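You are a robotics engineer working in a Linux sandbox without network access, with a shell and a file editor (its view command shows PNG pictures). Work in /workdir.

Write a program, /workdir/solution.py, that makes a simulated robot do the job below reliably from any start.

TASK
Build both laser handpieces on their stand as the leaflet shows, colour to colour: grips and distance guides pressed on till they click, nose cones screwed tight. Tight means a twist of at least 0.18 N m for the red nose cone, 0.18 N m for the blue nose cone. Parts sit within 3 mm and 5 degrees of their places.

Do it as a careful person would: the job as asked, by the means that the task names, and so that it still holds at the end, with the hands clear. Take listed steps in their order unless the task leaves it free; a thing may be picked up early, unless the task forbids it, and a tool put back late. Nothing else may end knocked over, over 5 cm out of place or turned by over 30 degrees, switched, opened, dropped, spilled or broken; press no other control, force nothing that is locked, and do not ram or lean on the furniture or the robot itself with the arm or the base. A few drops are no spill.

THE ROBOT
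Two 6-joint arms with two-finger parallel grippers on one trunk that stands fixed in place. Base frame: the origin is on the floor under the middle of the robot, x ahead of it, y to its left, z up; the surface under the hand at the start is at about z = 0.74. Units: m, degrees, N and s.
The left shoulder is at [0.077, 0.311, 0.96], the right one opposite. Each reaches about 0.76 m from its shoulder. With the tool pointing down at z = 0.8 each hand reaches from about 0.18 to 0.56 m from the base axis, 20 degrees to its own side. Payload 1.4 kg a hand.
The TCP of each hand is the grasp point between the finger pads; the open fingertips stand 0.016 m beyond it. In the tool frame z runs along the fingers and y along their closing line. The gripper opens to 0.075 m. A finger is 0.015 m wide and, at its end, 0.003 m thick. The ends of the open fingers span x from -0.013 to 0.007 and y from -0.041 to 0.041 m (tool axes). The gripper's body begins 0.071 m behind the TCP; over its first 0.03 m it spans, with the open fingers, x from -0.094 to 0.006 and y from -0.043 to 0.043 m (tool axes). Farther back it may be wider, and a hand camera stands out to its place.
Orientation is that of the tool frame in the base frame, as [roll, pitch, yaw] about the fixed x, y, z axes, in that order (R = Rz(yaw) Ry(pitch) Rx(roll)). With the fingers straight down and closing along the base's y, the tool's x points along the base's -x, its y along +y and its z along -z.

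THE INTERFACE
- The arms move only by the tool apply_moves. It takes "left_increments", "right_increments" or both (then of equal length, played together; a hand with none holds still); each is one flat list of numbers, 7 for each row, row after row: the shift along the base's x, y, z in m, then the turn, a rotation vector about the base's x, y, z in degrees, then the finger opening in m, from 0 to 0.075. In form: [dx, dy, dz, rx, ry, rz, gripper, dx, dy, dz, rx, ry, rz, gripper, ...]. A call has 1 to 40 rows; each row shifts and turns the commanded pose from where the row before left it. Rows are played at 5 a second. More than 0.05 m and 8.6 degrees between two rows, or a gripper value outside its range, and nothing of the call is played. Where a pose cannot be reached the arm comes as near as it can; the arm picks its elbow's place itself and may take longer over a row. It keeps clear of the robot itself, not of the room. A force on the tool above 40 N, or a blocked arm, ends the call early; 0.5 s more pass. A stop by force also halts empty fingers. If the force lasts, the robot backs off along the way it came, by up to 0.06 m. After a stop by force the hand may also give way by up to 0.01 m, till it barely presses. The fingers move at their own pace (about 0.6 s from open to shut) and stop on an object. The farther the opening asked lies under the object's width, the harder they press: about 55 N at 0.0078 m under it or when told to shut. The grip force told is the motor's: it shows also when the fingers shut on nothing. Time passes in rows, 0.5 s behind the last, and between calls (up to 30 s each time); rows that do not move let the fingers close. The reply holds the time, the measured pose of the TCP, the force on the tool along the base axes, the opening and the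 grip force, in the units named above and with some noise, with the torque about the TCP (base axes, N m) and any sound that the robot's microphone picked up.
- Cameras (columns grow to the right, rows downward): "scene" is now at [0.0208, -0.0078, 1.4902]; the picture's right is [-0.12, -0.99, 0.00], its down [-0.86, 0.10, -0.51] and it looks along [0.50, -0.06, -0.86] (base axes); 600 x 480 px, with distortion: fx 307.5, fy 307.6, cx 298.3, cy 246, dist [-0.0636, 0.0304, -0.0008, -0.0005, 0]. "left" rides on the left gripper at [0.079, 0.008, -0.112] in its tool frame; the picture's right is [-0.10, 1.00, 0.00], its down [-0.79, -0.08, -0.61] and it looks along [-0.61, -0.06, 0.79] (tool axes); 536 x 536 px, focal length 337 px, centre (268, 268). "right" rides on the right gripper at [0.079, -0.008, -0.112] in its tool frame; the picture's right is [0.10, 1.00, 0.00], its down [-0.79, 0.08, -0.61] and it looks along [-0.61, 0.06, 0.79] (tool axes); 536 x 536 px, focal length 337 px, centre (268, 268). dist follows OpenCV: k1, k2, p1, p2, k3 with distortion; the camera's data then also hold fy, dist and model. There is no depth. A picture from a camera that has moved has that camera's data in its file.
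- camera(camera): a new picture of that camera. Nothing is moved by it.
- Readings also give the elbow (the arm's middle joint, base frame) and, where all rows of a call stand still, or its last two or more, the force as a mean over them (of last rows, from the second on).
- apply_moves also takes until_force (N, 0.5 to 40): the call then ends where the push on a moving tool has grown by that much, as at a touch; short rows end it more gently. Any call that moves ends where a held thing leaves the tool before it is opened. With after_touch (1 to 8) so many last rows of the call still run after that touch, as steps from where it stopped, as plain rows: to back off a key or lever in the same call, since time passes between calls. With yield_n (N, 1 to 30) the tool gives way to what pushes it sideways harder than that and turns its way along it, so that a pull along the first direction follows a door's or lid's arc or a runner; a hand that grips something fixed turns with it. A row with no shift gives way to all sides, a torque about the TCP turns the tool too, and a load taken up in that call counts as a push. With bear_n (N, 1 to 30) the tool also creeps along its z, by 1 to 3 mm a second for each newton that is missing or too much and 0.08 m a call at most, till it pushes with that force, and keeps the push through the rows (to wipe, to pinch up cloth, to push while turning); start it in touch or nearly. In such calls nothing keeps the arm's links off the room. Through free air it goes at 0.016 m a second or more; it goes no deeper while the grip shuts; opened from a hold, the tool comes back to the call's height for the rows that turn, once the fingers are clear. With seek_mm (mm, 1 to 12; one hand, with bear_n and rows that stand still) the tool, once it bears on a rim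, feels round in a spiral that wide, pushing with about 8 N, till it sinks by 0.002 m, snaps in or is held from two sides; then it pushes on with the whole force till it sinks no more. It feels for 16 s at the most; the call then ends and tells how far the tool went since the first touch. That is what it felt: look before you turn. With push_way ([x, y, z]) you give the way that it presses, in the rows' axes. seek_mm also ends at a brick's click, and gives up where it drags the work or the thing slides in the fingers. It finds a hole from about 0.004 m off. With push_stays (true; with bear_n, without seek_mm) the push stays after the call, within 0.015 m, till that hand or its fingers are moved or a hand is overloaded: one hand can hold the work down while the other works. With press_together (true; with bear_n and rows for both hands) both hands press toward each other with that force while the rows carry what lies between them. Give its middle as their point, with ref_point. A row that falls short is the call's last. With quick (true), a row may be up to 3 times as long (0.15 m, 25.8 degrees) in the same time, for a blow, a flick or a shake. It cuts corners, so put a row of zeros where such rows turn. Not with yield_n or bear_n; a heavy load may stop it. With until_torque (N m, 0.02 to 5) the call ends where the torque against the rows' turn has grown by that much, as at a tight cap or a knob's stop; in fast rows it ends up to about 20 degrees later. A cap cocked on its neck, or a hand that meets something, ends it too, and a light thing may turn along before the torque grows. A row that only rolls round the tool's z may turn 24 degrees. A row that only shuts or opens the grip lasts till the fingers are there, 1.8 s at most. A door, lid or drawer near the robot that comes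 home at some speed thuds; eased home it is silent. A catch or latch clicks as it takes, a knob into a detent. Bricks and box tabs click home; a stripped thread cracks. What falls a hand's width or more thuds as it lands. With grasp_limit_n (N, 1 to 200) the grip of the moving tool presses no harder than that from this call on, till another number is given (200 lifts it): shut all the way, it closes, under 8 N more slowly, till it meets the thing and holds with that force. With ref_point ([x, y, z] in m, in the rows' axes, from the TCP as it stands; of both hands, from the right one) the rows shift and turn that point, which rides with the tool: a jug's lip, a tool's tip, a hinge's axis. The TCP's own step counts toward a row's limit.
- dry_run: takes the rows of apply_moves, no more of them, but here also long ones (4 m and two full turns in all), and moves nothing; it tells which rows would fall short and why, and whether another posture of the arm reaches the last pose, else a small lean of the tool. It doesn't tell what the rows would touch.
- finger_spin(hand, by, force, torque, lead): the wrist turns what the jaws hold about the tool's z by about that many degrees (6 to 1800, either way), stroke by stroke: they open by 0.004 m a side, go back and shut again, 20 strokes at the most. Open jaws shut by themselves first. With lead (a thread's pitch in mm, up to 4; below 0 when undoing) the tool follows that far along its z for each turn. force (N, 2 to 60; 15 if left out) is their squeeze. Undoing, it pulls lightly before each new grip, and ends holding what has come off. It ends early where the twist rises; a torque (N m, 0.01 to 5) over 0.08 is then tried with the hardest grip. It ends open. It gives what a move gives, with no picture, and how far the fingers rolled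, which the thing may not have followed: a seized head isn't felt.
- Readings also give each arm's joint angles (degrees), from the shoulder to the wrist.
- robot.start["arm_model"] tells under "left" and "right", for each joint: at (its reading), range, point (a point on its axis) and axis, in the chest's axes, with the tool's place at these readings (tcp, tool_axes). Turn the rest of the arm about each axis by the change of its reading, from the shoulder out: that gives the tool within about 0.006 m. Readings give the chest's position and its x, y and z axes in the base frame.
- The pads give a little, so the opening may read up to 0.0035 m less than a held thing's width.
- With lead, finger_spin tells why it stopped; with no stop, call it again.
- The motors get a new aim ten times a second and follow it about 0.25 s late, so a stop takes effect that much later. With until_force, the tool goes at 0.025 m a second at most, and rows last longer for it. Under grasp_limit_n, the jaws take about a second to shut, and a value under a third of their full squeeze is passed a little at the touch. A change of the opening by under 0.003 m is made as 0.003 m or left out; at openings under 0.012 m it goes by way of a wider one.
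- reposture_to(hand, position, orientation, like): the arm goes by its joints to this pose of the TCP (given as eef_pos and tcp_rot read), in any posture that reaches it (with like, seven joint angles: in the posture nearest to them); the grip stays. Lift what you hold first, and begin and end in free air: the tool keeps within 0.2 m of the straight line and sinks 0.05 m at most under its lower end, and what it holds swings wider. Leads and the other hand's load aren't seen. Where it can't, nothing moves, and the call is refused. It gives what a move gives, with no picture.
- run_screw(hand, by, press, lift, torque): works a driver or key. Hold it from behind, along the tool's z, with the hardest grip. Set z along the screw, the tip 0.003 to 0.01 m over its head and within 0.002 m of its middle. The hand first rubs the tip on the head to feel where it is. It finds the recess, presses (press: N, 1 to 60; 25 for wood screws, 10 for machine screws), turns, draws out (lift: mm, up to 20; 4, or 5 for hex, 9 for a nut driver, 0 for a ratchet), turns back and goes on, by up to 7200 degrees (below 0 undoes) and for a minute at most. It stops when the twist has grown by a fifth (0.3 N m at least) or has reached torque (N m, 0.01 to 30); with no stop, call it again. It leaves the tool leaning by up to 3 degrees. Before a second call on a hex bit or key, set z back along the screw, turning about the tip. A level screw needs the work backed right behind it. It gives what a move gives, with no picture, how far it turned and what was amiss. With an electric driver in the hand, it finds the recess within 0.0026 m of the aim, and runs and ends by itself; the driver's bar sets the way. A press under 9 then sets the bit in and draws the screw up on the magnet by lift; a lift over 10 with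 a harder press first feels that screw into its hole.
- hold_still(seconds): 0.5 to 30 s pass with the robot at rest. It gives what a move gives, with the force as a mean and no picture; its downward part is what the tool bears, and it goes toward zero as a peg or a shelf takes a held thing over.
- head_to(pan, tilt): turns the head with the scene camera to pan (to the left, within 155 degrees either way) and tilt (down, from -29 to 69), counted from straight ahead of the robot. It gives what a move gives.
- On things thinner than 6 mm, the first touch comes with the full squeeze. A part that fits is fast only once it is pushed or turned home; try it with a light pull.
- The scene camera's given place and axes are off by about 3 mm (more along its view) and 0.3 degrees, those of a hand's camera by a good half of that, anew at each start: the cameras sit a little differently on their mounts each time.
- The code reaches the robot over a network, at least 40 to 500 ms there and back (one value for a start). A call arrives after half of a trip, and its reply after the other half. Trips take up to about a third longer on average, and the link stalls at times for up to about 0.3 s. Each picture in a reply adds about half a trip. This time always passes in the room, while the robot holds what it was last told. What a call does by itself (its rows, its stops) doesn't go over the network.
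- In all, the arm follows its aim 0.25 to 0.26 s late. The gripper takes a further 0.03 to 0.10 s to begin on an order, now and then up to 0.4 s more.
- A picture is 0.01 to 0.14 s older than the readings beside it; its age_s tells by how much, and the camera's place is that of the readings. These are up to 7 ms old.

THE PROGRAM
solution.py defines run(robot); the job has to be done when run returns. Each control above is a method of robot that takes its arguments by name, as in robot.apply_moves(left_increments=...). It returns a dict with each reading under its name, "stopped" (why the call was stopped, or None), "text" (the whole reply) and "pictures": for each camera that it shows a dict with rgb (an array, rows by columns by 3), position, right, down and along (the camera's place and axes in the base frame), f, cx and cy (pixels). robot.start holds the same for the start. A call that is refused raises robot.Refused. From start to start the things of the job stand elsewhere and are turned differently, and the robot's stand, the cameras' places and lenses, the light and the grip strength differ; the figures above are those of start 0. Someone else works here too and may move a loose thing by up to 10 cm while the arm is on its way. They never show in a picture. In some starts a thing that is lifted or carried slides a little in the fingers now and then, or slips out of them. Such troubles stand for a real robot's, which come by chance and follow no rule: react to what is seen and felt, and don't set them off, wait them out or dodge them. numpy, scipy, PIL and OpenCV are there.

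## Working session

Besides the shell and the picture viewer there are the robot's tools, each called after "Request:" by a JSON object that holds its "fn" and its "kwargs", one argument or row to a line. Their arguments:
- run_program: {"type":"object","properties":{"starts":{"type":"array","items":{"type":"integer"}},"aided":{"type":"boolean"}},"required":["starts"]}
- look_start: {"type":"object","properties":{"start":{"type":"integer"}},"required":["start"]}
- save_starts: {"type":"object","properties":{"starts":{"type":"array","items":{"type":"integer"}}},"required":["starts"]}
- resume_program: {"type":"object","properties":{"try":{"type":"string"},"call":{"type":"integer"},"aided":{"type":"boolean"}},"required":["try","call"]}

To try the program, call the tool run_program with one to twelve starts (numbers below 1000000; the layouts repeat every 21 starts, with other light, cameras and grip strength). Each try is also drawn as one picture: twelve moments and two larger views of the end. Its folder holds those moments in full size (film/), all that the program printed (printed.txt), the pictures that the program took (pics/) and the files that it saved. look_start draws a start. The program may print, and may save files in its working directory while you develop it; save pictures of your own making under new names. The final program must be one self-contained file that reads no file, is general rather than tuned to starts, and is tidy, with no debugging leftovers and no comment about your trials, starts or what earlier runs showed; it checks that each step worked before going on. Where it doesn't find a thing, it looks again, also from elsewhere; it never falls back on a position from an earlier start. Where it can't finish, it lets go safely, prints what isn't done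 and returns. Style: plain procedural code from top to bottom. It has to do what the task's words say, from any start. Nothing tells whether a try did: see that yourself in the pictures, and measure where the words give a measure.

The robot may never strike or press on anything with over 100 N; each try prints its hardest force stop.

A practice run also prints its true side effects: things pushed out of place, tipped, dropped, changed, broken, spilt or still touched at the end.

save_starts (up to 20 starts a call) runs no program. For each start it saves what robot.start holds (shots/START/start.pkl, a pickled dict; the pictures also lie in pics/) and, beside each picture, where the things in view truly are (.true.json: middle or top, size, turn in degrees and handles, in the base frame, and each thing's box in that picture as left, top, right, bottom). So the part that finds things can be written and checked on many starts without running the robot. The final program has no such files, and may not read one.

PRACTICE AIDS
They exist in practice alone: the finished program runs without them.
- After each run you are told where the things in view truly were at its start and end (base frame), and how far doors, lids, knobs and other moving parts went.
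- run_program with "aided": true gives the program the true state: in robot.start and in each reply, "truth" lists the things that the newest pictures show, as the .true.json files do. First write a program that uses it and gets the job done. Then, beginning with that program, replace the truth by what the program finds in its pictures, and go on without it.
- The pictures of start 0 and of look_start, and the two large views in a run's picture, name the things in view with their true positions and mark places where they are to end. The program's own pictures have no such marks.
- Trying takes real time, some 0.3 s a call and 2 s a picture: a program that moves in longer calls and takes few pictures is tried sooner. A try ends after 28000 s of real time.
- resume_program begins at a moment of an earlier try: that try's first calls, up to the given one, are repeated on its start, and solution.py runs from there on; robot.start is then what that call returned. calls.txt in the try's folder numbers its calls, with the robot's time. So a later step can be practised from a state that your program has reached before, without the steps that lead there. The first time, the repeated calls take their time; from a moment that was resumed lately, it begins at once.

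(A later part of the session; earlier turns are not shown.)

Request:
{"fn": "run_program", "kwargs": {
  "starts": [156,157,158,159,160,161,162,163,164,165,166,167]
}}

```text
start 156: the program ran to its end; ended at 861 s after 481 calls; force stops 0; side effects: none; picture: runs/046_start156/film.png
truly, at the start (base frame, m): handpiece stand middle [0.5, -0.033, 0.762], turned 59.0 degrees; red focus lens middle [0.43, -0.245, 0.757], turned -90.0 degrees; tip lens middle [0.475, -0.265, 0.752], turned -90.0 degrees; blue focus lens middle [0.43, -0.335, 0.757], turned -90.0 degrees; tip lens middle [0.475, -0.315, 0.752], turned -90.0 degrees; red handpiece grip middle [0.515, 0.165, 0.792], turned -90.0 degrees; red nose cone middle [0.435, 0.255, 0.77], turned -90.0 degrees; red distance guide middle [0.52, -0.348, 0.771], turned -90.0 degrees; blue handpiece grip middle [0.515, 0.255, 0.792], turned -90.0 degrees; blue nose cone middle [0.435, 0.165, 0.77], turned -90.0 degrees; blue distance guide middle [0.52, -0.232, 0.771], turned -90.0 degrees; grip tray middle [0.475, 0.21, 0.747], turned -90.0 degrees; optics tray middle [0.475, -0.29, 0.747], turned -90.0 degrees; handpiece leaflet middle [0.732, 0.012, 0.873], turned -86.0 degrees
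truly, at the end (base frame, m): handpiece stand middle [0.5, -0.033, 0.762], turned 59.0 degrees; red handpiece grip middle [0.465, -0.08, 0.816], turned -132.0 degrees; red nose cone middle [0.465, -0.08, 0.878], turned -146.0 degrees; red distance guide middle [0.465, -0.08, 0.919], turned -43.0 degrees; blue handpiece grip middle [0.525, 0.02, 0.816], turned -117.0 degrees; blue nose cone middle [0.525, 0.02, 0.878], turned -123.0 degrees; blue distance guide middle [0.525, 0.02, 0.919], turned -55.0 degrees; optics tray middle [0.475, -0.29, 0.747], turned -90.0 degrees; grip tray middle [0.475, 0.21, 0.747], turned -90.0 degrees
Both handpieces are built.

start 157: the program ran to its end; ended at 917 s after 484 calls; force stops 0; side effects: none; picture: runs/046_start157/film.png
truly, at the start (base frame, m): handpiece stand middle [0.488, 0.005, 0.762], turned -103.0 degrees; red focus lens middle [0.481, -0.199, 0.757], turned -89.0 degrees; tip lens middle [0.526, -0.219, 0.752], turned -89.0 degrees; blue focus lens middle [0.482, -0.289, 0.757], turned -89.0 degrees; tip lens middle [0.527, -0.269, 0.752], turned -89.0 degrees; red handpiece grip middle [0.563, 0.222, 0.792], turned -100.0 degrees; red nose cone middle [0.501, 0.325, 0.77], turned -100.0 degrees; red distance guide middle [0.572, -0.301, 0.771], turned -89.0 degrees; blue handpiece grip middle [0.579, 0.31, 0.792], turned -100.0 degrees; blue nose cone middle [0.484, 0.236, 0.77], turned -100.0 degrees; blue distance guide middle [0.571, -0.185, 0.771], turned -89.0 degrees; grip tray middle [0.532, 0.273, 0.747], turned -100.0 degrees; optics tray middle [0.527, -0.244, 0.747], turned -89.0 degrees
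truly, at the end (base frame, m): handpiece stand middle [0.488, 0.005, 0.762], turned -103.0 degrees; red handpiece grip middle [0.507, 0.06, 0.816], turned -122.0 degrees; red nose cone middle [0.507, 0.06, 0.878], turned -152.0 degrees; red distance guide middle [0.507, 0.06, 0.919], turned -46.0 degrees; blue handpiece grip middle [0.481, -0.053, 0.816], turned -145.0 degrees; blue nose cone middle [0.481, -0.053, 0.878], turned -151.0 degrees; blue distance guide middle [0.481, -0.053, 0.919], turned -63.0 degrees; grip tray middle [0.532, 0.273, 0.747], turned -100.0 degrees; optics tray middle [0.527, -0.244, 0.747], turned -89.0 degrees
Both handpieces are built.

start 158: the program ran to its end; ended at 960 s after 487 calls; force stops 0; side effects: none; picture: runs/046_start158/film.png
truly, at the start (base frame, m): handpiece stand middle [0.455, 0.1, 0.762], turned 162.0 degrees; red focus lens middle [0.479, -0.112, 0.757], turned -83.0 degrees; tip lens middle [0.526, -0.126, 0.752], turned -83.0 degrees; blue focus lens middle [0.49, -0.201, 0.757], turned -83.0 degrees; tip lens middle [0.532, -0.176, 0.752], turned -83.0 degrees; red handpiece grip middle [0.568, 0.338, 0.792], turned -88.0 degrees; red nose cone middle [0.484, 0.425, 0.77], turned -88.0 degrees; red distance guide middle [0.581, -0.203, 0.771], turned -83.0 degrees; blue handpiece grip middle [0.564, 0.428, 0.792], turned -88.0 degrees; blue nose cone middle [0.488, 0.335, 0.77], turned -88.0 degrees; blue distance guide middle [0.567, -0.088, 0.771], turned -83.0 degrees; grip tray middle [0.526, 0.381, 0.747], turned -88.0 degrees; optics tray middle [0.529, -0.151, 0.747], turned -83.0 degrees
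truly, at the end (base frame, m): handpiece stand middle [0.455, 0.1, 0.762], turned 162.0 degrees; tip lens middle [0.508, 0.077, 0.906], turned -64.0 degrees; tip lens middle [0.398, 0.113, 0.906], turned -51.0 degrees; red handpiece grip middle [0.508, 0.076, 0.816], turned -117.0 degrees; red nose cone middle [0.508, 0.076, 0.878], turned -151.0 degrees; red distance guide middle [0.508, 0.076, 0.919], turned -55.0 degrees; blue handpiece grip middle [0.398, 0.113, 0.816], turned -132.0 degrees; blue nose cone middle [0.398, 0.113, 0.878], turned -136.0 degrees; blue distance guide middle [0.398, 0.113, 0.919], turned -55.0 degrees; grip tray middle [0.526, 0.381, 0.747], turned -88.0 degrees; optics tray middle [0.529, -0.151, 0.747], turned -83.0 degrees
Both handpieces are built.

start 159: the program ran to its end; ended at 1402 s after 639 calls; force stops 0; side effects: none; picture: runs/046_start159/film.png
truly, at the start (base frame, m): handpiece stand middle [0.487, -0.082, 0.762], turned 107.0 degrees; red focus lens middle [0.43, -0.295, 0.757], turned -90.0 degrees; tip lens middle [0.475, -0.315, 0.752], turned -90.0 degrees; blue focus lens middle [0.43, -0.385, 0.757], turned -90.0 degrees; tip lens middle [0.475, -0.365, 0.752], turned -90.0 degrees; red handpiece grip middle [0.515, 0.115, 0.792], turned -90.0 degrees; red nose cone middle [0.435, 0.205, 0.77], turned -90.0 degrees; red distance guide middle [0.52, -0.398, 0.771], turned -90.0 degrees; blue handpiece grip middle [0.515, 0.205, 0.792], turned -90.0 degrees; blue nose cone middle [0.435, 0.115, 0.77], turned -90.0 degrees; blue distance guide middle [0.52, -0.282, 0.771], turned -90.0 degrees; optics tray middle [0.475, -0.34, 0.747], turned -90.0 degrees; grip tray middle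 [0.475, 0.16, 0.747], turned -90.0 degrees
truly, at the end (base frame, m): handpiece stand middle [0.487, -0.083, 0.762], turned 107.0 degrees; blue focus lens middle [0.464, -0.029, 0.865], turned -47.0 degrees; red handpiece grip middle [0.499, -0.14, 0.816], turned -114.0 degrees; red nose cone middle [0.499, -0.14, 0.878], turned 172.0 degrees; red distance guide middle [0.499, -0.14, 0.919], turned -50.0 degrees; blue handpiece grip middle [0.464, -0.029, 0.816], turned -120.0 degrees; blue nose cone middle [0.464, -0.029, 0.878], turned 48.0 degrees; blue distance guide middle [0.464, -0.029, 0.919], turned -51.0 degrees; optics tray middle [0.475, -0.34, 0.747], turned -90.0 degrees; grip tray middle [0.476, 0.16, 0.747], turned -90.0 degrees
Both handpieces are built.

start 160: the program ran to its end; ended at 857 s after 499 calls; force stops 0; side effects: none; picture: runs/046_start160/film.png
truly, at the start (base frame, m): handpiece stand middle [0.494, -0.004, 0.762], turned -127.0 degrees; red focus lens middle [0.48, -0.195, 0.757], turned -90.0 degrees; tip lens middle [0.525, -0.215, 0.752], turned -90.0 degrees; blue focus lens middle [0.48, -0.285, 0.757], turned -90.0 degrees; tip lens middle [0.525, -0.265, 0.752], turned -90.0 degrees; red handpiece grip middle [0.58, 0.238, 0.792], turned -80.0 degrees; red nose cone middle [0.485, 0.312, 0.77], turned -80.0 degrees; red distance guide middle [0.57, -0.298, 0.771], turned -90.0 degrees; blue handpiece grip middle [0.563, 0.326, 0.792], turned -80.0 degrees; blue nose cone middle [0.501, 0.223, 0.77], turned -80.0 degrees; blue distance guide middle [0.57, -0.182, 0.771], turned -90.0 degrees; grip tray middle [0.532, 0.275, 0.747], turned -80.0 degrees; optics tray middle [0.525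, -0.24, 0.747], turned -90.0 degrees
truly, at the end (base frame, m): handpiece stand middle [0.493, -0.004, 0.762], turned -127.0 degrees; tip lens middle [0.533, 0.039, 0.906], turned -51.0 degrees; tip lens middle [0.463, -0.054, 0.906], turned -62.0 degrees; red handpiece grip middle [0.533, 0.039, 0.816], turned -122.0 degrees; red nose cone middle [0.533, 0.039, 0.878], turned -142.0 degrees; red distance guide middle [0.533, 0.039, 0.919], turned -52.0 degrees; blue handpiece grip middle [0.463, -0.054, 0.816], turned -126.0 degrees; blue nose cone middle [0.463, -0.054, 0.878], turned -129.0 degrees; blue distance guide middle [0.463, -0.054, 0.919], turned -69.0 degrees; grip tray middle [0.532, 0.275, 0.747], turned -80.0 degrees; optics tray middle [0.525, -0.24, 0.747], turned -90.0 degrees
Both handpieces are built.

start 161: the program ran to its end; ended at 836 s after 510 calls; force stops 0; side effects: none; picture: runs/046_start161/film.png
truly, at the start (base frame, m): handpiece stand middle [0.46, 0.05, 0.762], turned -57.0 degrees; red focus lens middle [0.43, -0.145, 0.757], turned -90.0 degrees; tip lens middle [0.475, -0.165, 0.752], turned -90.0 degrees; blue focus lens middle [0.43, -0.235, 0.757], turned -90.0 degrees; tip lens middle [0.475, -0.215, 0.752], turned -90.0 degrees; red handpiece grip middle [0.526, 0.31, 0.792], turned -77.0 degrees; red nose cone middle [0.428, 0.378, 0.77], turned -77.0 degrees; red distance guide middle [0.52, -0.248, 0.771], turned -90.0 degrees; blue handpiece grip middle [0.506, 0.397, 0.792], turned -77.0 degrees; blue nose cone middle [0.449, 0.291, 0.77], turned -77.0 degrees; blue distance guide middle [0.52, -0.132, 0.771], turned -90.0 degrees; grip tray middle [0.477, 0.344, 0.747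], turned -77.0 degrees; optics tray middle [0.475, -0.19, 0.747], turned -90.0 degrees
truly, at the end (base frame, m): handpiece stand middle [0.46, 0.05, 0.762], turned -57.0 degrees; red handpiece grip middle [0.434, 0.102, 0.816], turned -108.0 degrees; red nose cone middle [0.434, 0.102, 0.878], turned -133.0 degrees; red distance guide middle [0.434, 0.102, 0.919], turned -51.0 degrees; blue handpiece grip middle [0.496, 0.005, 0.816], turned -126.0 degrees; blue nose cone middle [0.496, 0.005, 0.878], turned -125.0 degrees; blue distance guide middle [0.496, 0.005, 0.919], turned -76.0 degrees; grip tray middle [0.477, 0.344, 0.747], turned -77.0 degrees; optics tray middle [0.475, -0.19, 0.747], turned -90.0 degrees
Both handpieces are built.

start 162: the program ran to its end; ended at 923 s after 525 calls; force stops 0; side effects: none; picture: runs/046_start162/film.png
truly, at the start (base frame, m): handpiece stand middle [0.542, -0.085, 0.762], turned 111.0 degrees; red focus lens middle [0.482, -0.316, 0.757], turned -85.0 degrees; tip lens middle [0.528, -0.332, 0.752], turned -85.0 degrees; blue focus lens middle [0.49, -0.405, 0.757], turned -85.0 degrees; tip lens middle [0.533, -0.381, 0.752], turned -85.0 degrees; red handpiece grip middle [0.561, 0.133, 0.792], turned -90.0 degrees; red nose cone middle [0.481, 0.223, 0.77], turned -90.0 degrees; red distance guide middle [0.58, -0.41, 0.771], turned -85.0 degrees; blue handpiece grip middle [0.561, 0.223, 0.792], turned -90.0 degrees; blue nose cone middle [0.481, 0.133, 0.77], turned -90.0 degrees; blue distance guide middle [0.57, -0.295, 0.771], turned -85.0 degrees; grip tray middle [0.521, 0.178, 0.747], turned -90.0 degrees; optics tray middle [0.53, -0.356, 0.747], turned -85.0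 degrees
truly, at the end (base frame, m): handpiece stand middle [0.542, -0.085, 0.762], turned 111.0 degrees; tip lens middle [0.516, -0.034, 0.906], turned -48.0 degrees; tip lens middle [0.557, -0.142, 0.906], turned -56.0 degrees; red handpiece grip middle [0.557, -0.142, 0.816], turned -119.0 degrees; red nose cone middle [0.557, -0.142, 0.878], turned -98.0 degrees; red distance guide middle [0.557, -0.142, 0.919], turned -53.0 degrees; blue handpiece grip middle [0.516, -0.033, 0.816], turned -120.0 degrees; blue nose cone middle [0.516, -0.033, 0.878], turned -137.0 degrees; blue distance guide middle [0.516, -0.033, 0.919], turned -52.0 degrees; optics tray middle [0.53, -0.356, 0.747], turned -85.0 degrees; grip tray middle [0.521, 0.178, 0.747], turned -90.0 degrees
Both handpieces are built.

start 163: the program ran to its end; ended at 871 s after 515 calls; force stops 0; side effects: none; picture: runs/046_start163/film.png
truly, at the start (base frame, m): handpiece stand middle [0.514, -0.142, 0.762], turned -12.0 degrees; red focus lens middle [0.48, -0.349, 0.757], turned -89.0 degrees; tip lens middle [0.525, -0.368, 0.752], turned -89.0 degrees; blue focus lens middle [0.482, -0.439, 0.757], turned -89.0 degrees; tip lens middle [0.526, -0.418, 0.752], turned -89.0 degrees; red handpiece grip middle [0.567, 0.065, 0.792], turned -91.0 degrees; red nose cone middle [0.489, 0.157, 0.77], turned -91.0 degrees; red distance guide middle [0.572, -0.45, 0.771], turned -89.0 degrees; blue handpiece grip middle [0.569, 0.155, 0.792], turned -91.0 degrees; blue nose cone middle [0.487, 0.067, 0.77], turned -91.0 degrees; blue distance guide middle [0.569, -0.334, 0.771], turned -89.0 degrees; optics tray middle [0.526, -0.393, 0.747], turned -89.0 degrees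; grip tray middle [0.528, 0.111, 0.747], turned -91.0 degrees
truly, at the end (base frame, m): handpiece stand middle [0.514, -0.142, 0.762], turned -12.0 degrees; tip lens middle [0.572, -0.148, 0.906], turned -64.0 degrees; tip lens middle [0.458, -0.124, 0.906], turned -49.0 degrees; red handpiece grip middle [0.458, -0.124, 0.816], turned -116.0 degrees; red nose cone middle [0.458, -0.124, 0.878], turned -130.0 degrees; red distance guide middle [0.458, -0.124, 0.919], turned -47.0 degrees; blue handpiece grip middle [0.572, -0.148, 0.816], turned -125.0 degrees; blue nose cone middle [0.572, -0.148, 0.878], turned -143.0 degrees; blue distance guide middle [0.572, -0.148, 0.919], turned -66.0 degrees; optics tray middle [0.526, -0.393, 0.747], turned -89.0 degrees; grip tray middle [0.528, 0.111, 0.747], turned -91.0 degrees
Both handpieces are built.

start 164: the program ran to its end; ended at 884 s after 513 calls; force stops 0; side effects: none; picture: runs/046_start164/film.png
truly, at the start (base frame, m): handpiece stand middle [0.522, -0.001, 0.762], turned 5.0 degrees; red focus lens middle [0.48, -0.245, 0.757], turned -90.0 degrees; tip lens middle [0.525, -0.265, 0.752], turned -90.0 degrees; blue focus lens middle [0.48, -0.335, 0.757], turned -90.0 degrees; tip lens middle [0.525, -0.315, 0.752], turned -90.0 degrees; red handpiece grip middle [0.565, 0.165, 0.792], turned -90.0 degrees; red nose cone middle [0.485, 0.255, 0.77], turned -90.0 degrees; red distance guide middle [0.57, -0.348, 0.771], turned -90.0 degrees; blue handpiece grip middle [0.565, 0.255, 0.792], turned -90.0 degrees; blue nose cone middle [0.485, 0.165, 0.77], turned -90.0 degrees; blue distance guide middle [0.57, -0.232, 0.771], turned -90.0 degrees; grip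 tray middle [0.525, 0.21, 0.747], turned -90.0 degrees; optics tray middle [0.525, -0.29, 0.747], turned -90.0 degrees
truly, at the end (base frame, m): handpiece stand middle [0.522, -0.001, 0.762], turned 6.0 degrees; red handpiece grip middle [0.464, -0.001, 0.816], turned -115.0 degrees; red nose cone middle [0.464, -0.001, 0.878], turned -141.0 degrees; red distance guide middle [0.464, -0.001, 0.919], turned -49.0 degrees; blue handpiece grip middle [0.579, 0.011, 0.816], turned -119.0 degrees; blue nose cone middle [0.579, 0.011, 0.878], turned -134.0 degrees; blue distance guide middle [0.579, 0.011, 0.919], turned -66.0 degrees; optics tray middle [0.525, -0.29, 0.747], turned -90.0 degrees; grip tray middle [0.525, 0.21, 0.747], turned -90.0 degrees
Both handpieces are built.

start 165: the program ran to its end; ended at 1025 s after 501 calls; force stops 0; side effects: none; picture: runs/046_start165/film.png
truly, at the start (base frame, m): handpiece stand middle [0.502, 0.021, 0.762], turned -155.0 degrees; red focus lens middle [0.48, -0.195, 0.757], turned -90.0 degrees; tip lens middle [0.525, -0.215, 0.752], turned -90.0 degrees; blue focus lens middle [0.48, -0.285, 0.757], turned -90.0 degrees; tip lens middle [0.525, -0.265, 0.752], turned -90.0 degrees; red handpiece grip middle [0.569, 0.211, 0.792], turned -87.0 degrees; red nose cone middle [0.484, 0.297, 0.77], turned -87.0 degrees; red distance guide middle [0.57, -0.298, 0.771], turned -90.0 degrees; blue handpiece grip middle [0.564, 0.301, 0.792], turned -87.0 degrees; blue nose cone middle [0.489, 0.207, 0.77], turned -87.0 degrees; blue distance guide middle [0.57, -0.182, 0.771], turned -90.0 degrees; grip tray middle [0.527, 0.254, 0.747], turned -87.0 degrees; optics tray middle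 [0.525, -0.24, 0.747], turned -90.0 degrees
truly, at the end (base frame, m): handpiece stand middle [0.502, 0.021, 0.762], turned -155.0 degrees; tip lens middle [0.557, 0.041, 0.906], turned -53.0 degrees; red handpiece grip middle [0.557, 0.04, 0.816], turned -110.0 degrees; red nose cone middle [0.557, 0.04, 0.878], turned -133.0 degrees; red distance guide middle [0.557, 0.04, 0.919], turned -54.0 degrees; blue handpiece grip middle [0.452, -0.009, 0.816], turned -128.0 degrees; blue nose cone middle [0.452, -0.009, 0.878], turned -131.0 degrees; blue distance guide middle [0.452, -0.009, 0.919], turned -66.0 degrees; grip tray middle [0.527, 0.254, 0.747], turned -87.0 degrees; optics tray middle [0.525, -0.24, 0.747], turned -90.0 degrees
Both handpieces are built.

start 166: the program ran to its end; ended at 940 s after 485 calls; force stops 0; side effects: none; picture: runs/046_start166/film.png
truly, at the start (base frame, m): handpiece stand middle [0.524, 0.04, 0.762], turned 11.0 degrees; red focus lens middle [0.48, -0.195, 0.757], turned -90.0 degrees; tip lens middle [0.525, -0.215, 0.752], turned -90.0 degrees; blue focus lens middle [0.48, -0.285, 0.757], turned -90.0 degrees; tip lens middle [0.525, -0.265, 0.752], turned -90.0 degrees; red handpiece grip middle [0.558, 0.229, 0.792], turned -95.0 degrees; red nose cone middle [0.486, 0.326, 0.77], turned -95.0 degrees; red distance guide middle [0.57, -0.298, 0.771], turned -90.0 degrees; blue handpiece grip middle [0.566, 0.319, 0.792], turned -95.0 degrees; blue nose cone middle [0.478, 0.236, 0.77], turned -95.0 degrees; blue distance guide middle [0.57, -0.182, 0.771], turned -90.0 degrees; grip tray middle [0.522, 0.278, 0.747], turned -95.0 degrees; optics tray middle [0.525, -0.24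, 0.747], turned -90.0 degrees
truly, at the end (base frame, m): handpiece stand middle [0.524, 0.04, 0.762], turned 11.0 degrees; red handpiece grip middle [0.466, 0.035, 0.816], turned -122.0 degrees; red nose cone middle [0.466, 0.035, 0.878], turned -152.0 degrees; red distance guide middle [0.466, 0.035, 0.919], turned -48.0 degrees; blue handpiece grip middle [0.579, 0.058, 0.816], turned -127.0 degrees; blue nose cone middle [0.579, 0.058, 0.878], turned -141.0 degrees; blue distance guide middle [0.579, 0.058, 0.919], turned -67.0 degrees; grip tray middle [0.522, 0.277, 0.747], turned -95.0 degrees; optics tray middle [0.525, -0.24, 0.747], turned -90.0 degrees
Both handpieces are built.

start 167: the program ran to its end; ended at 1002 s after 509 calls; force stops 0; side effects: none; picture: runs/046_start167/film.png
truly, at the start (base frame, m): handpiece stand middle [0.51, 0.056, 0.762], turned 29.0 degrees; red focus lens middle [0.48, -0.145, 0.757], turned -90.0 degrees; tip lens middle [0.525, -0.165, 0.752], turned -90.0 degrees; blue focus lens middle [0.48, -0.235, 0.757], turned -90.0 degrees; tip lens middle [0.525, -0.215, 0.752], turned -90.0 degrees; red handpiece grip middle [0.572, 0.292, 0.792], turned -79.0 degrees; red nose cone middle [0.476, 0.365, 0.77], turned -79.0 degrees; red distance guide middle [0.57, -0.248, 0.771], turned -90.0 degrees; blue handpiece grip middle [0.554, 0.381, 0.792], turned -79.0 degrees; blue nose cone middle [0.493, 0.277, 0.77], turned -79.0 degrees; blue distance guide middle [0.57, -0.132, 0.771], turned -90.0 degrees; grip tray middle [0.524, 0.329, 0.747], turned -79.0 degrees; optics tray middle [0.525, -0.19, 0.747], turned -90.0 degrees
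truly, at the end (base frame, m): handpiece stand middle [0.51, 0.056, 0.762], turned 29.0 degrees; tip lens middle [0.558, 0.09, 0.906], turned -56.0 degrees; red handpiece grip middle [0.456, 0.034, 0.816], turned -115.0 degrees; red nose cone middle [0.456, 0.034, 0.878], turned -143.0 degrees; red distance guide middle [0.456, 0.034, 0.919], turned -59.0 degrees; blue handpiece grip middle [0.558, 0.089, 0.816], turned -115.0 degrees; blue nose cone middle [0.558, 0.089, 0.878], turned -136.0 degrees; blue distance guide middle [0.558, 0.089, 0.919], turned -75.0 degrees; grip tray middle [0.524, 0.329, 0.747], turned -79.0 degrees; optics tray middle [0.525, -0.19, 0.747], turned -90.0 degrees
Both handpieces are built.
```

```bash
cd /workdir; cmp solution.py /tmp/solution_v46.py && cmp solution.py runs/046_start159/solution.py && echo same; for s in 156 157 158 159 160 161 162 163 164 165 166 167; do echo -n "$s pics $(ls runs/046_start$s/pics/*.png | wc -l); "; done; echo; for s in 159 162; do ls runs/046_start$s/pics | grep png | sed 's/.png//;s/_left/L/;s/_right/R/' | tr '\n' ' '; echo; done
```

```text
same
156 pics 85; 157 pics 85; 158 pics 85; 159 pics 127; 160 pics 85; 161 pics 86; 162 pics 92; 163 pics 92; 164 pics 85; 165 pics 85; 166 pics 85; 167 pics 85; 
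000L 000R 000_scene 002L 005L 007L 010L 012L 015L 017L 021R 024R 026R 029R 031R 034R 036R 041R 043R 046R 054R 059R 091L 093L 096L 102L 107L 132R 134R 136R 143R 148R 170R 173R 175R 177R 180R 187R 192R 207R 210R 214L 216L 218L 220L 223L 225L 228R 231R 234L 236L 238L 250L 255L 269L 273L 276R 278R 329R 332L 334L 336L 347L 352L 354L 356L 358L 360L 363L 365L 367L 370R 372R 375R 377R 384R 387R 396R 398R 400R 402R 404R 407L 410L 412L 419L 422L 432R 435L 437L 439L 442R 445R 447R 449R 456R 460R 469R 472R 474R 477R 528R 530R 532R 534R 542R 546R 576R 588R 591R 593R 595R 597R 605R 609R 623R 626R 628R 630R 632R 638R 643R 665R 667R 669R 675R 679R 
000L 000R 000_scene 002L 004L 007L 009L 011L 014L 016L 020R 022R 024R 027R 029R 032R 034R 038L 040L 043L 050L 055L 086L 088L 090L 097L 102L 126R 128R 130R 140R 145R 164R 167R 169R 171R 174R 182R 187R 206R 209R 213L 215L 217L 224L 228L 239L 242L 246R 248R 320R 324L 326L 328L 330L 332L 334L 338R 341L 343L 345L 351L 355L 369L 372L 375R 378R 432R 434R 437R 439R 445R 449R 461R 464R 466R 469R 471R 477R 481R 491R 494R 496R 498R 500R 508R 512R 535R 537R 539R 552R 556R 
```

View /workdir/runs/046_start159/film.png

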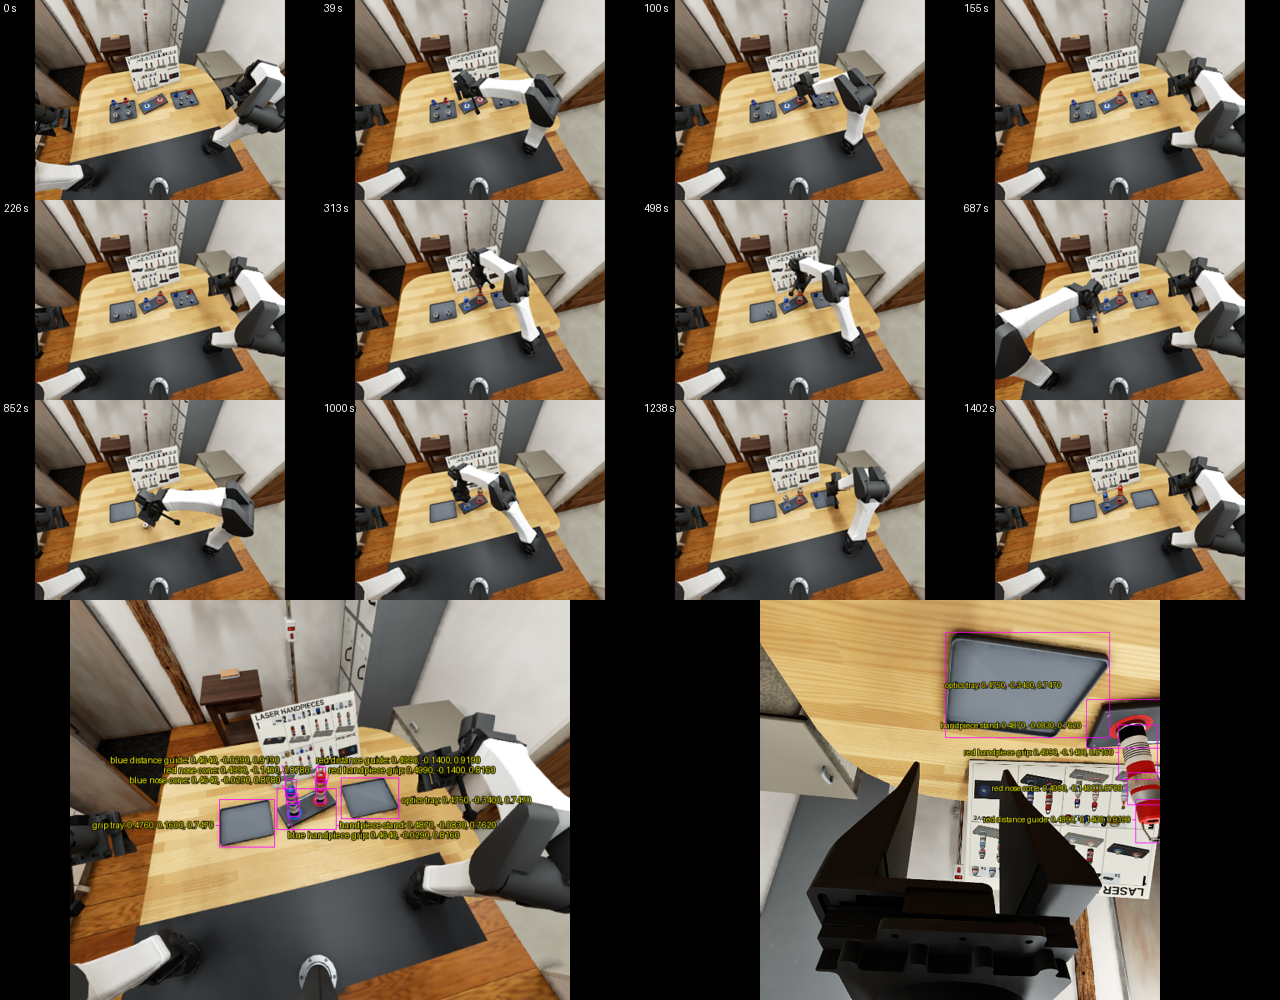

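```bash
cd /workdir; cat > /tmp/sheet.py <<'E'
import cv2,numpy as np,glob,sys
ims=[]
for a in sys.argv[1:]:
    run,idx=a.split(':')
    for i in idx.split(','):
        f=glob.glob(f'/workdir/runs/{run}/pics/{int(i):03d}_*.png')[0]
        im=cv2.resize(cv2.imread(f)[:400,68:468],(266,266),interpolation=cv2.INTER_AREA);cv2.putText(im,run[-3:]+' '+i,(5,18),0,0.6,(0,0,255),2);ims.append(im)
while len(ims)%6: ims.append(ims[0]*0)
cv2.imwrite('/tmp/m.png',np.vstack([np.hstack(ims[i:i+6]) for i in range(0,len(ims),6)]))
E
python3 /tmp/sheet.py 046_start159:214,216,223,234,238,250,336,347,352,354,360,377,384,387,396,412,419,432,449,456,460,469,477,528 046_start162:324,326,328,334,341,345; ls runs/046_start163/pics | grep png | sed 's/.png//;s/_left/L/;s/_right/R/' | tr '\n' ' '
```

```text
000L 000R 000_scene 002L 004L 007L 009L 012L 014L 017L 020R 023R 025R 028R 030R 033R 035R 039L 041L 044L 051L 056L 084L 086L 088L 100L 105L 129R 131R 133R 145R 150R 164R 167R 170R 172R 174R 188R 193R 212R 215R 218R 220R 222R 228R 233R 242R 246R 248R 250R 318R 321L 323L 326L 328L 330L 332L 335R 339L 341L 343L 350L 354L 368L 371L 375R 377R 428R 431R 433R 435R 441R 445R 458R 461R 464R 466R 468R 479R 483R 493R 496R 499R 501R 503R 509R 513R 534R 536R 538R 544R 548R 
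```

View /tmp/m.png

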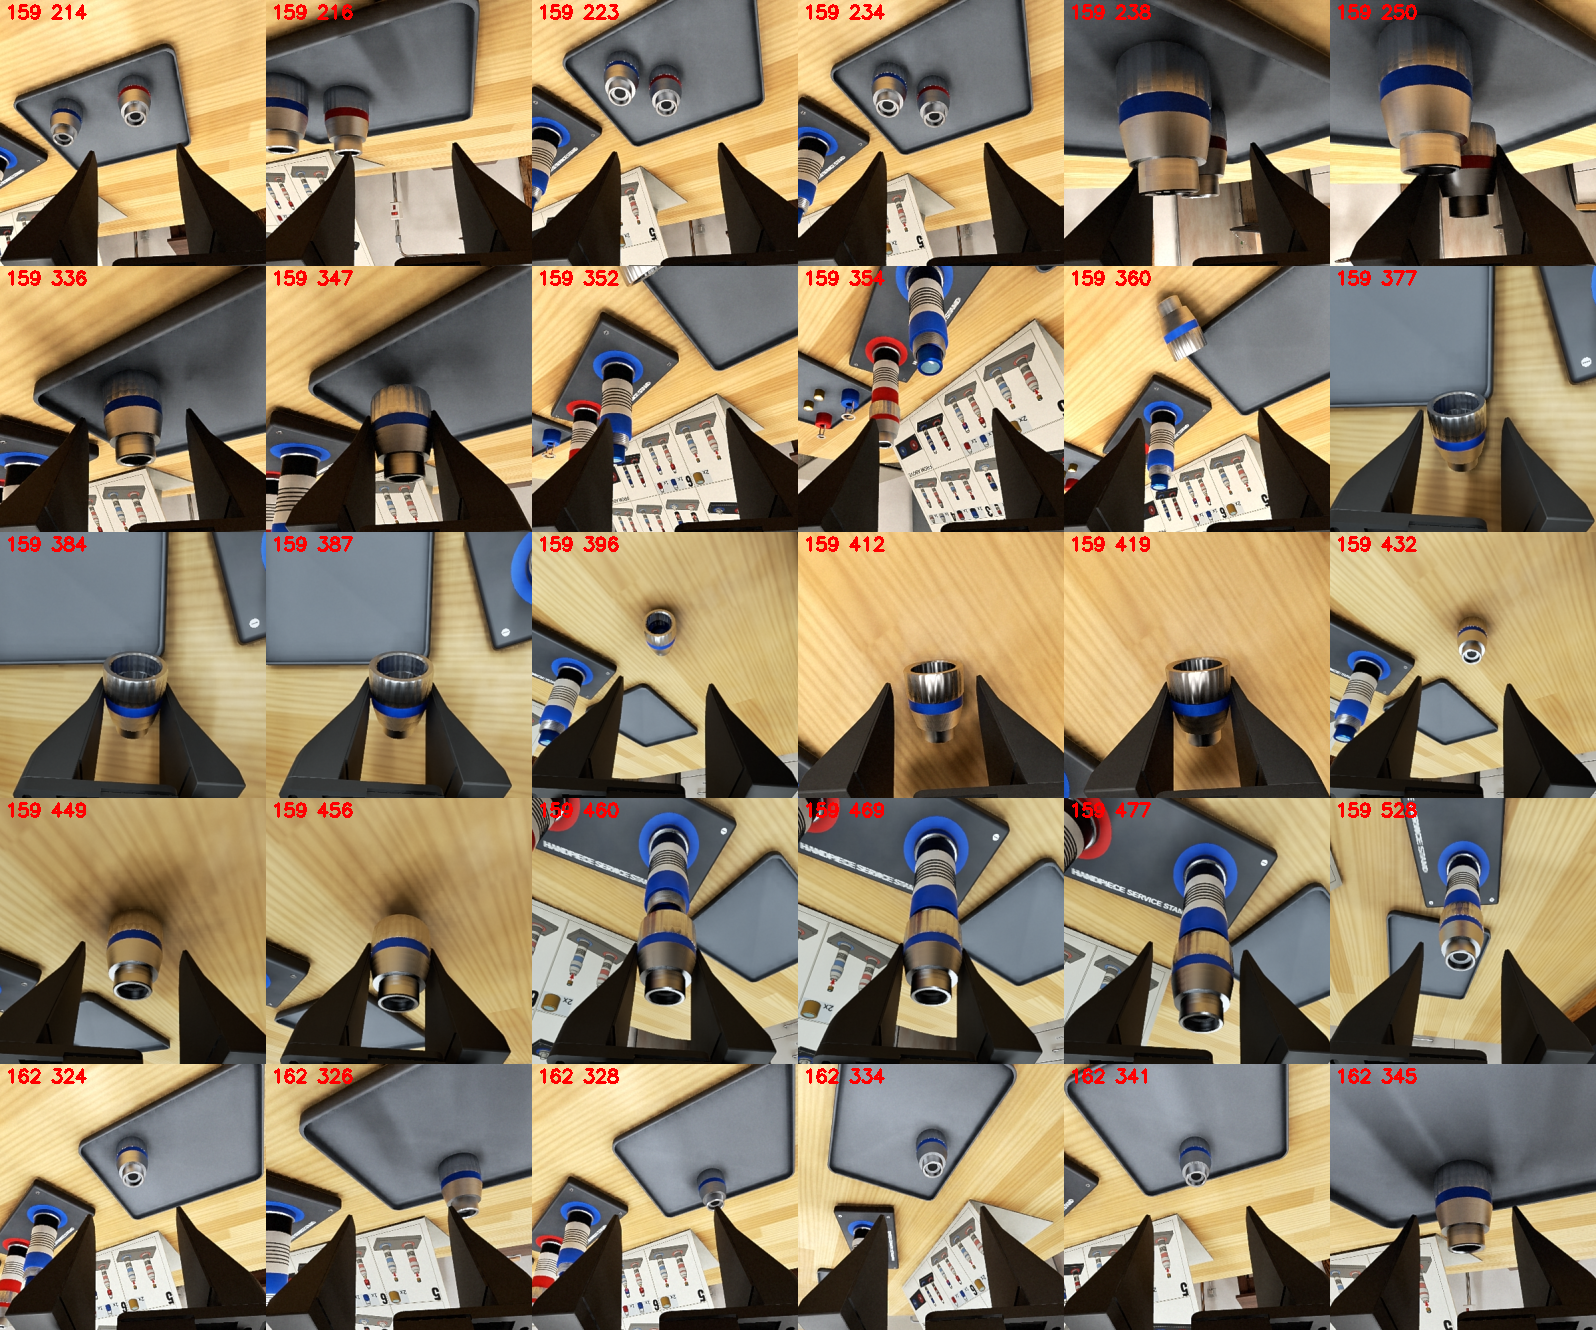

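```bash
cd /workdir; python3 - <<'E'
import glob,os
for run,want in (('046_start159',(278,329,477,528)),('046_start162',(248,320))):
    pics=sorted(int(os.path.basename(f)[:3]) for f in glob.glob(f'runs/{run}/pics/*.png'))[3:]
    cams=[int(l.split()[0]) for l in open(f'runs/{run}/calls.txt') if 'camera' in l]
    print(run,len(pics),len(cams),{w:cams[pics.index(w)] for w in want})
E
python3 /tmp/sheet.py 046_start163:321,323,326,328,330,339
cat > solution.py <<'E'
def run(robot):
    print(robot.start["time"])
E
```

```text
046_start159 124 124 {278: 239, 329: 285, 477: 425, 528: 474}
046_start162 89 89 {248: 213, 320: 279}
```

View /tmp/m.png

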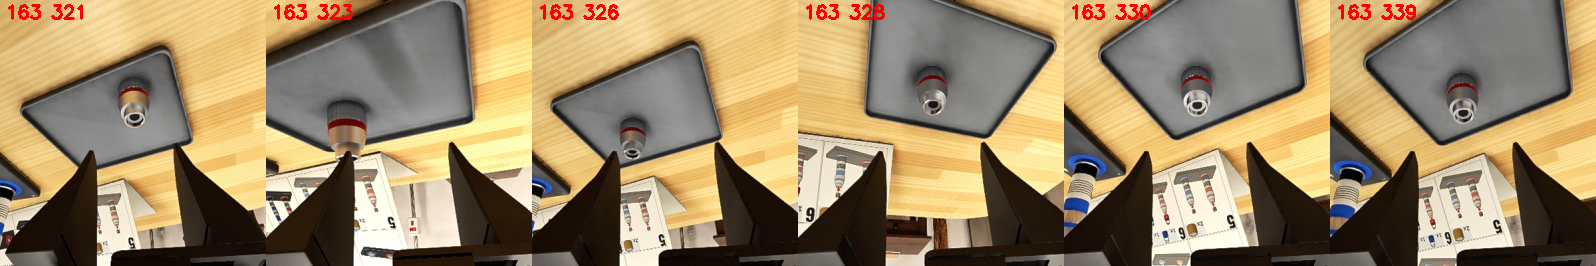

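Request:
{"fn": "resume_program", "kwargs": {
  "try": "046_start162",
  "call": 213
}}

```text
start 162: the program ran to its end; ended at 348 s after 0 calls; force stops 0; side effects: none; picture: runs/047_start162/film.png
truly, at the start (base frame, m): handpiece stand middle [0.542, -0.085, 0.762], turned 111.0 degrees; red focus lens middle [0.482, -0.316, 0.757], turned -85.0 degrees; tip lens middle [0.528, -0.332, 0.752], turned -85.0 degrees; blue focus lens middle [0.49, -0.405, 0.757], turned -85.0 degrees; tip lens middle [0.533, -0.381, 0.752], turned -85.0 degrees; red handpiece grip middle [0.561, 0.133, 0.792], turned -90.0 degrees; red nose cone middle [0.481, 0.223, 0.77], turned -90.0 degrees; red distance guide middle [0.58, -0.41, 0.771], turned -85.0 degrees; blue handpiece grip middle [0.561, 0.223, 0.792], turned -90.0 degrees; blue nose cone middle [0.481, 0.133, 0.77], turned -90.0 degrees; blue distance guide middle [0.57, -0.295, 0.771], turned -85.0 degrees; grip tray middle [0.521, 0.178, 0.747], turned -90.0 degrees; optics tray middle [0.53, -0.356, 0.747], turned -85.0 degrees
truly, at the end (base frame, m): handpiece stand middle [0.542, -0.085, 0.762], turned 111.0 degrees; tip lens middle [0.528, -0.332, 0.752], turned -85.0 degrees; blue focus lens middle [0.516, -0.034, 0.865], turned -40.0 degrees; tip lens middle [0.533, -0.381, 0.752], turned -85.0 degrees; red handpiece grip middle [0.557, -0.142, 0.816], turned -115.0 degrees; red nose cone middle [0.557, -0.142, 0.884], turned -77.0 degrees; red distance guide middle [0.58, -0.41, 0.771], turned -85.0 degrees; blue handpiece grip middle [0.516, -0.033, 0.816], turned -118.0 degrees; blue nose cone middle [0.481, 0.133, 0.77], turned -90.0 degrees; blue distance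 guide middle [0.57, -0.295, 0.771], turned -85.0 degrees; handpiece leaflet middle [0.769, -0.104, 0.873], turned -86.0 degrees; optics tray middle [0.53, -0.356, 0.747], turned -85.0 degrees; grip tray middle [0.521, 0.178, 0.747], turned -90.0 degrees
347.5
```

Request:
{"fn": "resume_program", "kwargs": {
  "try": "046_start159",
  "call": 239
}}

```text
start 159: the program ran to its end; ended at 488 s after 0 calls; force stops 0; side effects: none; picture: runs/048_start159/film.png
truly, at the start (base frame, m): handpiece stand middle [0.487, -0.082, 0.762], turned 107.0 degrees; red focus lens middle [0.43, -0.295, 0.757], turned -90.0 degrees; tip lens middle [0.475, -0.315, 0.752], turned -90.0 degrees; blue focus lens middle [0.43, -0.385, 0.757], turned -90.0 degrees; tip lens middle [0.475, -0.365, 0.752], turned -90.0 degrees; red handpiece grip middle [0.515, 0.115, 0.792], turned -90.0 degrees; red nose cone middle [0.435, 0.205, 0.77], turned -90.0 degrees; red distance guide middle [0.52, -0.398, 0.771], turned -90.0 degrees; blue handpiece grip middle [0.515, 0.205, 0.792], turned -90.0 degrees; blue nose cone middle [0.435, 0.115, 0.77], turned -90.0 degrees; blue distance guide middle [0.52, -0.282, 0.771], turned -90.0 degrees; optics tray middle [0.475, -0.34, 0.747], turned -90.0 degrees; grip tray middle [0.475, 0.16, 0.747], turned -90.0 degrees
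truly, at the end (base frame, m): handpiece stand middle [0.487, -0.083, 0.762], turned 107.0 degrees; tip lens middle [0.475, -0.315, 0.752], turned -90.0 degrees; blue focus lens middle [0.464, -0.029, 0.865], turned -45.0 degrees; red handpiece grip middle [0.499, -0.14, 0.816], turned -112.0 degrees; red nose cone middle [0.499, -0.14, 0.884], turned -170.0 degrees; blue handpiece grip middle [0.464, -0.029, 0.816], turned -118.0 degrees; blue nose cone middle [0.435, 0.115, 0.77], turned -90.0 degrees; blue distance guide middle [0.52, -0.282, 0.771], turned -90.0 degrees; handpiece leaflet middle [0.739, -0.158, 0.873], turned -82.0 degrees; optics tray middle [0.475, -0.34, 0.747], turned -90.0 degrees; grip tray middle [0.475, 0.16, 0.747], turned -90.0 degrees
487.5
```

Request:
{"fn": "resume_program", "kwargs": {
  "try": "046_start159",
  "call": 425
}}

```text
start 159: the program ran to its end; ended at 951 s after 0 calls; force stops 0; side effects: none; picture: runs/049_start159/film.png
truly, at the start (base frame, m): handpiece stand middle [0.487, -0.082, 0.762], turned 107.0 degrees; red focus lens middle [0.43, -0.295, 0.757], turned -90.0 degrees; tip lens middle [0.475, -0.315, 0.752], turned -90.0 degrees; blue focus lens middle [0.43, -0.385, 0.757], turned -90.0 degrees; tip lens middle [0.475, -0.365, 0.752], turned -90.0 degrees; red handpiece grip middle [0.515, 0.115, 0.792], turned -90.0 degrees; red nose cone middle [0.435, 0.205, 0.77], turned -90.0 degrees; red distance guide middle [0.52, -0.398, 0.771], turned -90.0 degrees; blue handpiece grip middle [0.515, 0.205, 0.792], turned -90.0 degrees; blue nose cone middle [0.435, 0.115, 0.77], turned -90.0 degrees; blue distance guide middle [0.52, -0.282, 0.771], turned -90.0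 degrees; optics tray middle [0.475, -0.34, 0.747], turned -90.0 degrees; grip tray middle [0.475, 0.16, 0.747], turned -90.0 degrees
truly, at the end (base frame, m): handpiece stand middle [0.487, -0.083, 0.762], turned 107.0 degrees; blue focus lens middle [0.464, -0.029, 0.865], turned -52.0 degrees; red handpiece grip middle [0.499, -0.14, 0.816], turned -115.0 degrees; red nose cone middle [0.499, -0.14, 0.878], turned 171.0 degrees; blue handpiece grip middle [0.464, -0.029, 0.816], turned -118.0 degrees; blue nose cone middle [0.571, 0.05, 0.759], turned -96.0 degrees; grip tray middle [0.475, 0.16, 0.747], turned -90.0 degrees; handpiece leaflet middle [0.739, -0.158, 0.873], turned -82.0 degrees; optics tray middle [0.475, -0.34, 0.747], turned -90.0 degrees
950.4
```

```bash
cd /workdir; cp /tmp/solution_v46.py solution.py; for s in 156 161 167; do cmp solution.py runs/046_start$s/solution.py && echo "same as tested ($s)"; done; python3 -c "
import ast;s=open('solution.py').read();t=ast.parse(s)
print([a.name if isinstance(n,ast.Import) else n.module for n in t.body if isinstance(n,(ast.Import,ast.ImportFrom)) for a in n.names[:1]], len(s.splitlines()))"; grep -cE "truth|pickle|open\(|note\(" solution.py; tail -17 solution.py
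```

```text
same as tested (156)
same as tested (161)
same as tested (167)
['itertools', 'types', 'cv2', 'numpy', 'scipy.spatial.transform'] 1491
0


def run(robot):
    job = make_job(robot)
    try:
        get_to_know(job)
        build(job)
    except robot.Refused as refusal:
        print("The robot refused a move:", refusal)
    for arm in job.arms.values():
        if arm.held is not None:
            put_down(job, arm)
        park(job, arm)
    for name, colour in job.steps:
        print("Not done: the %s of the %s handpiece." % (KINDS[name].title, colour))
    if not job.steps:
        print("Both handpieces are built.")
```

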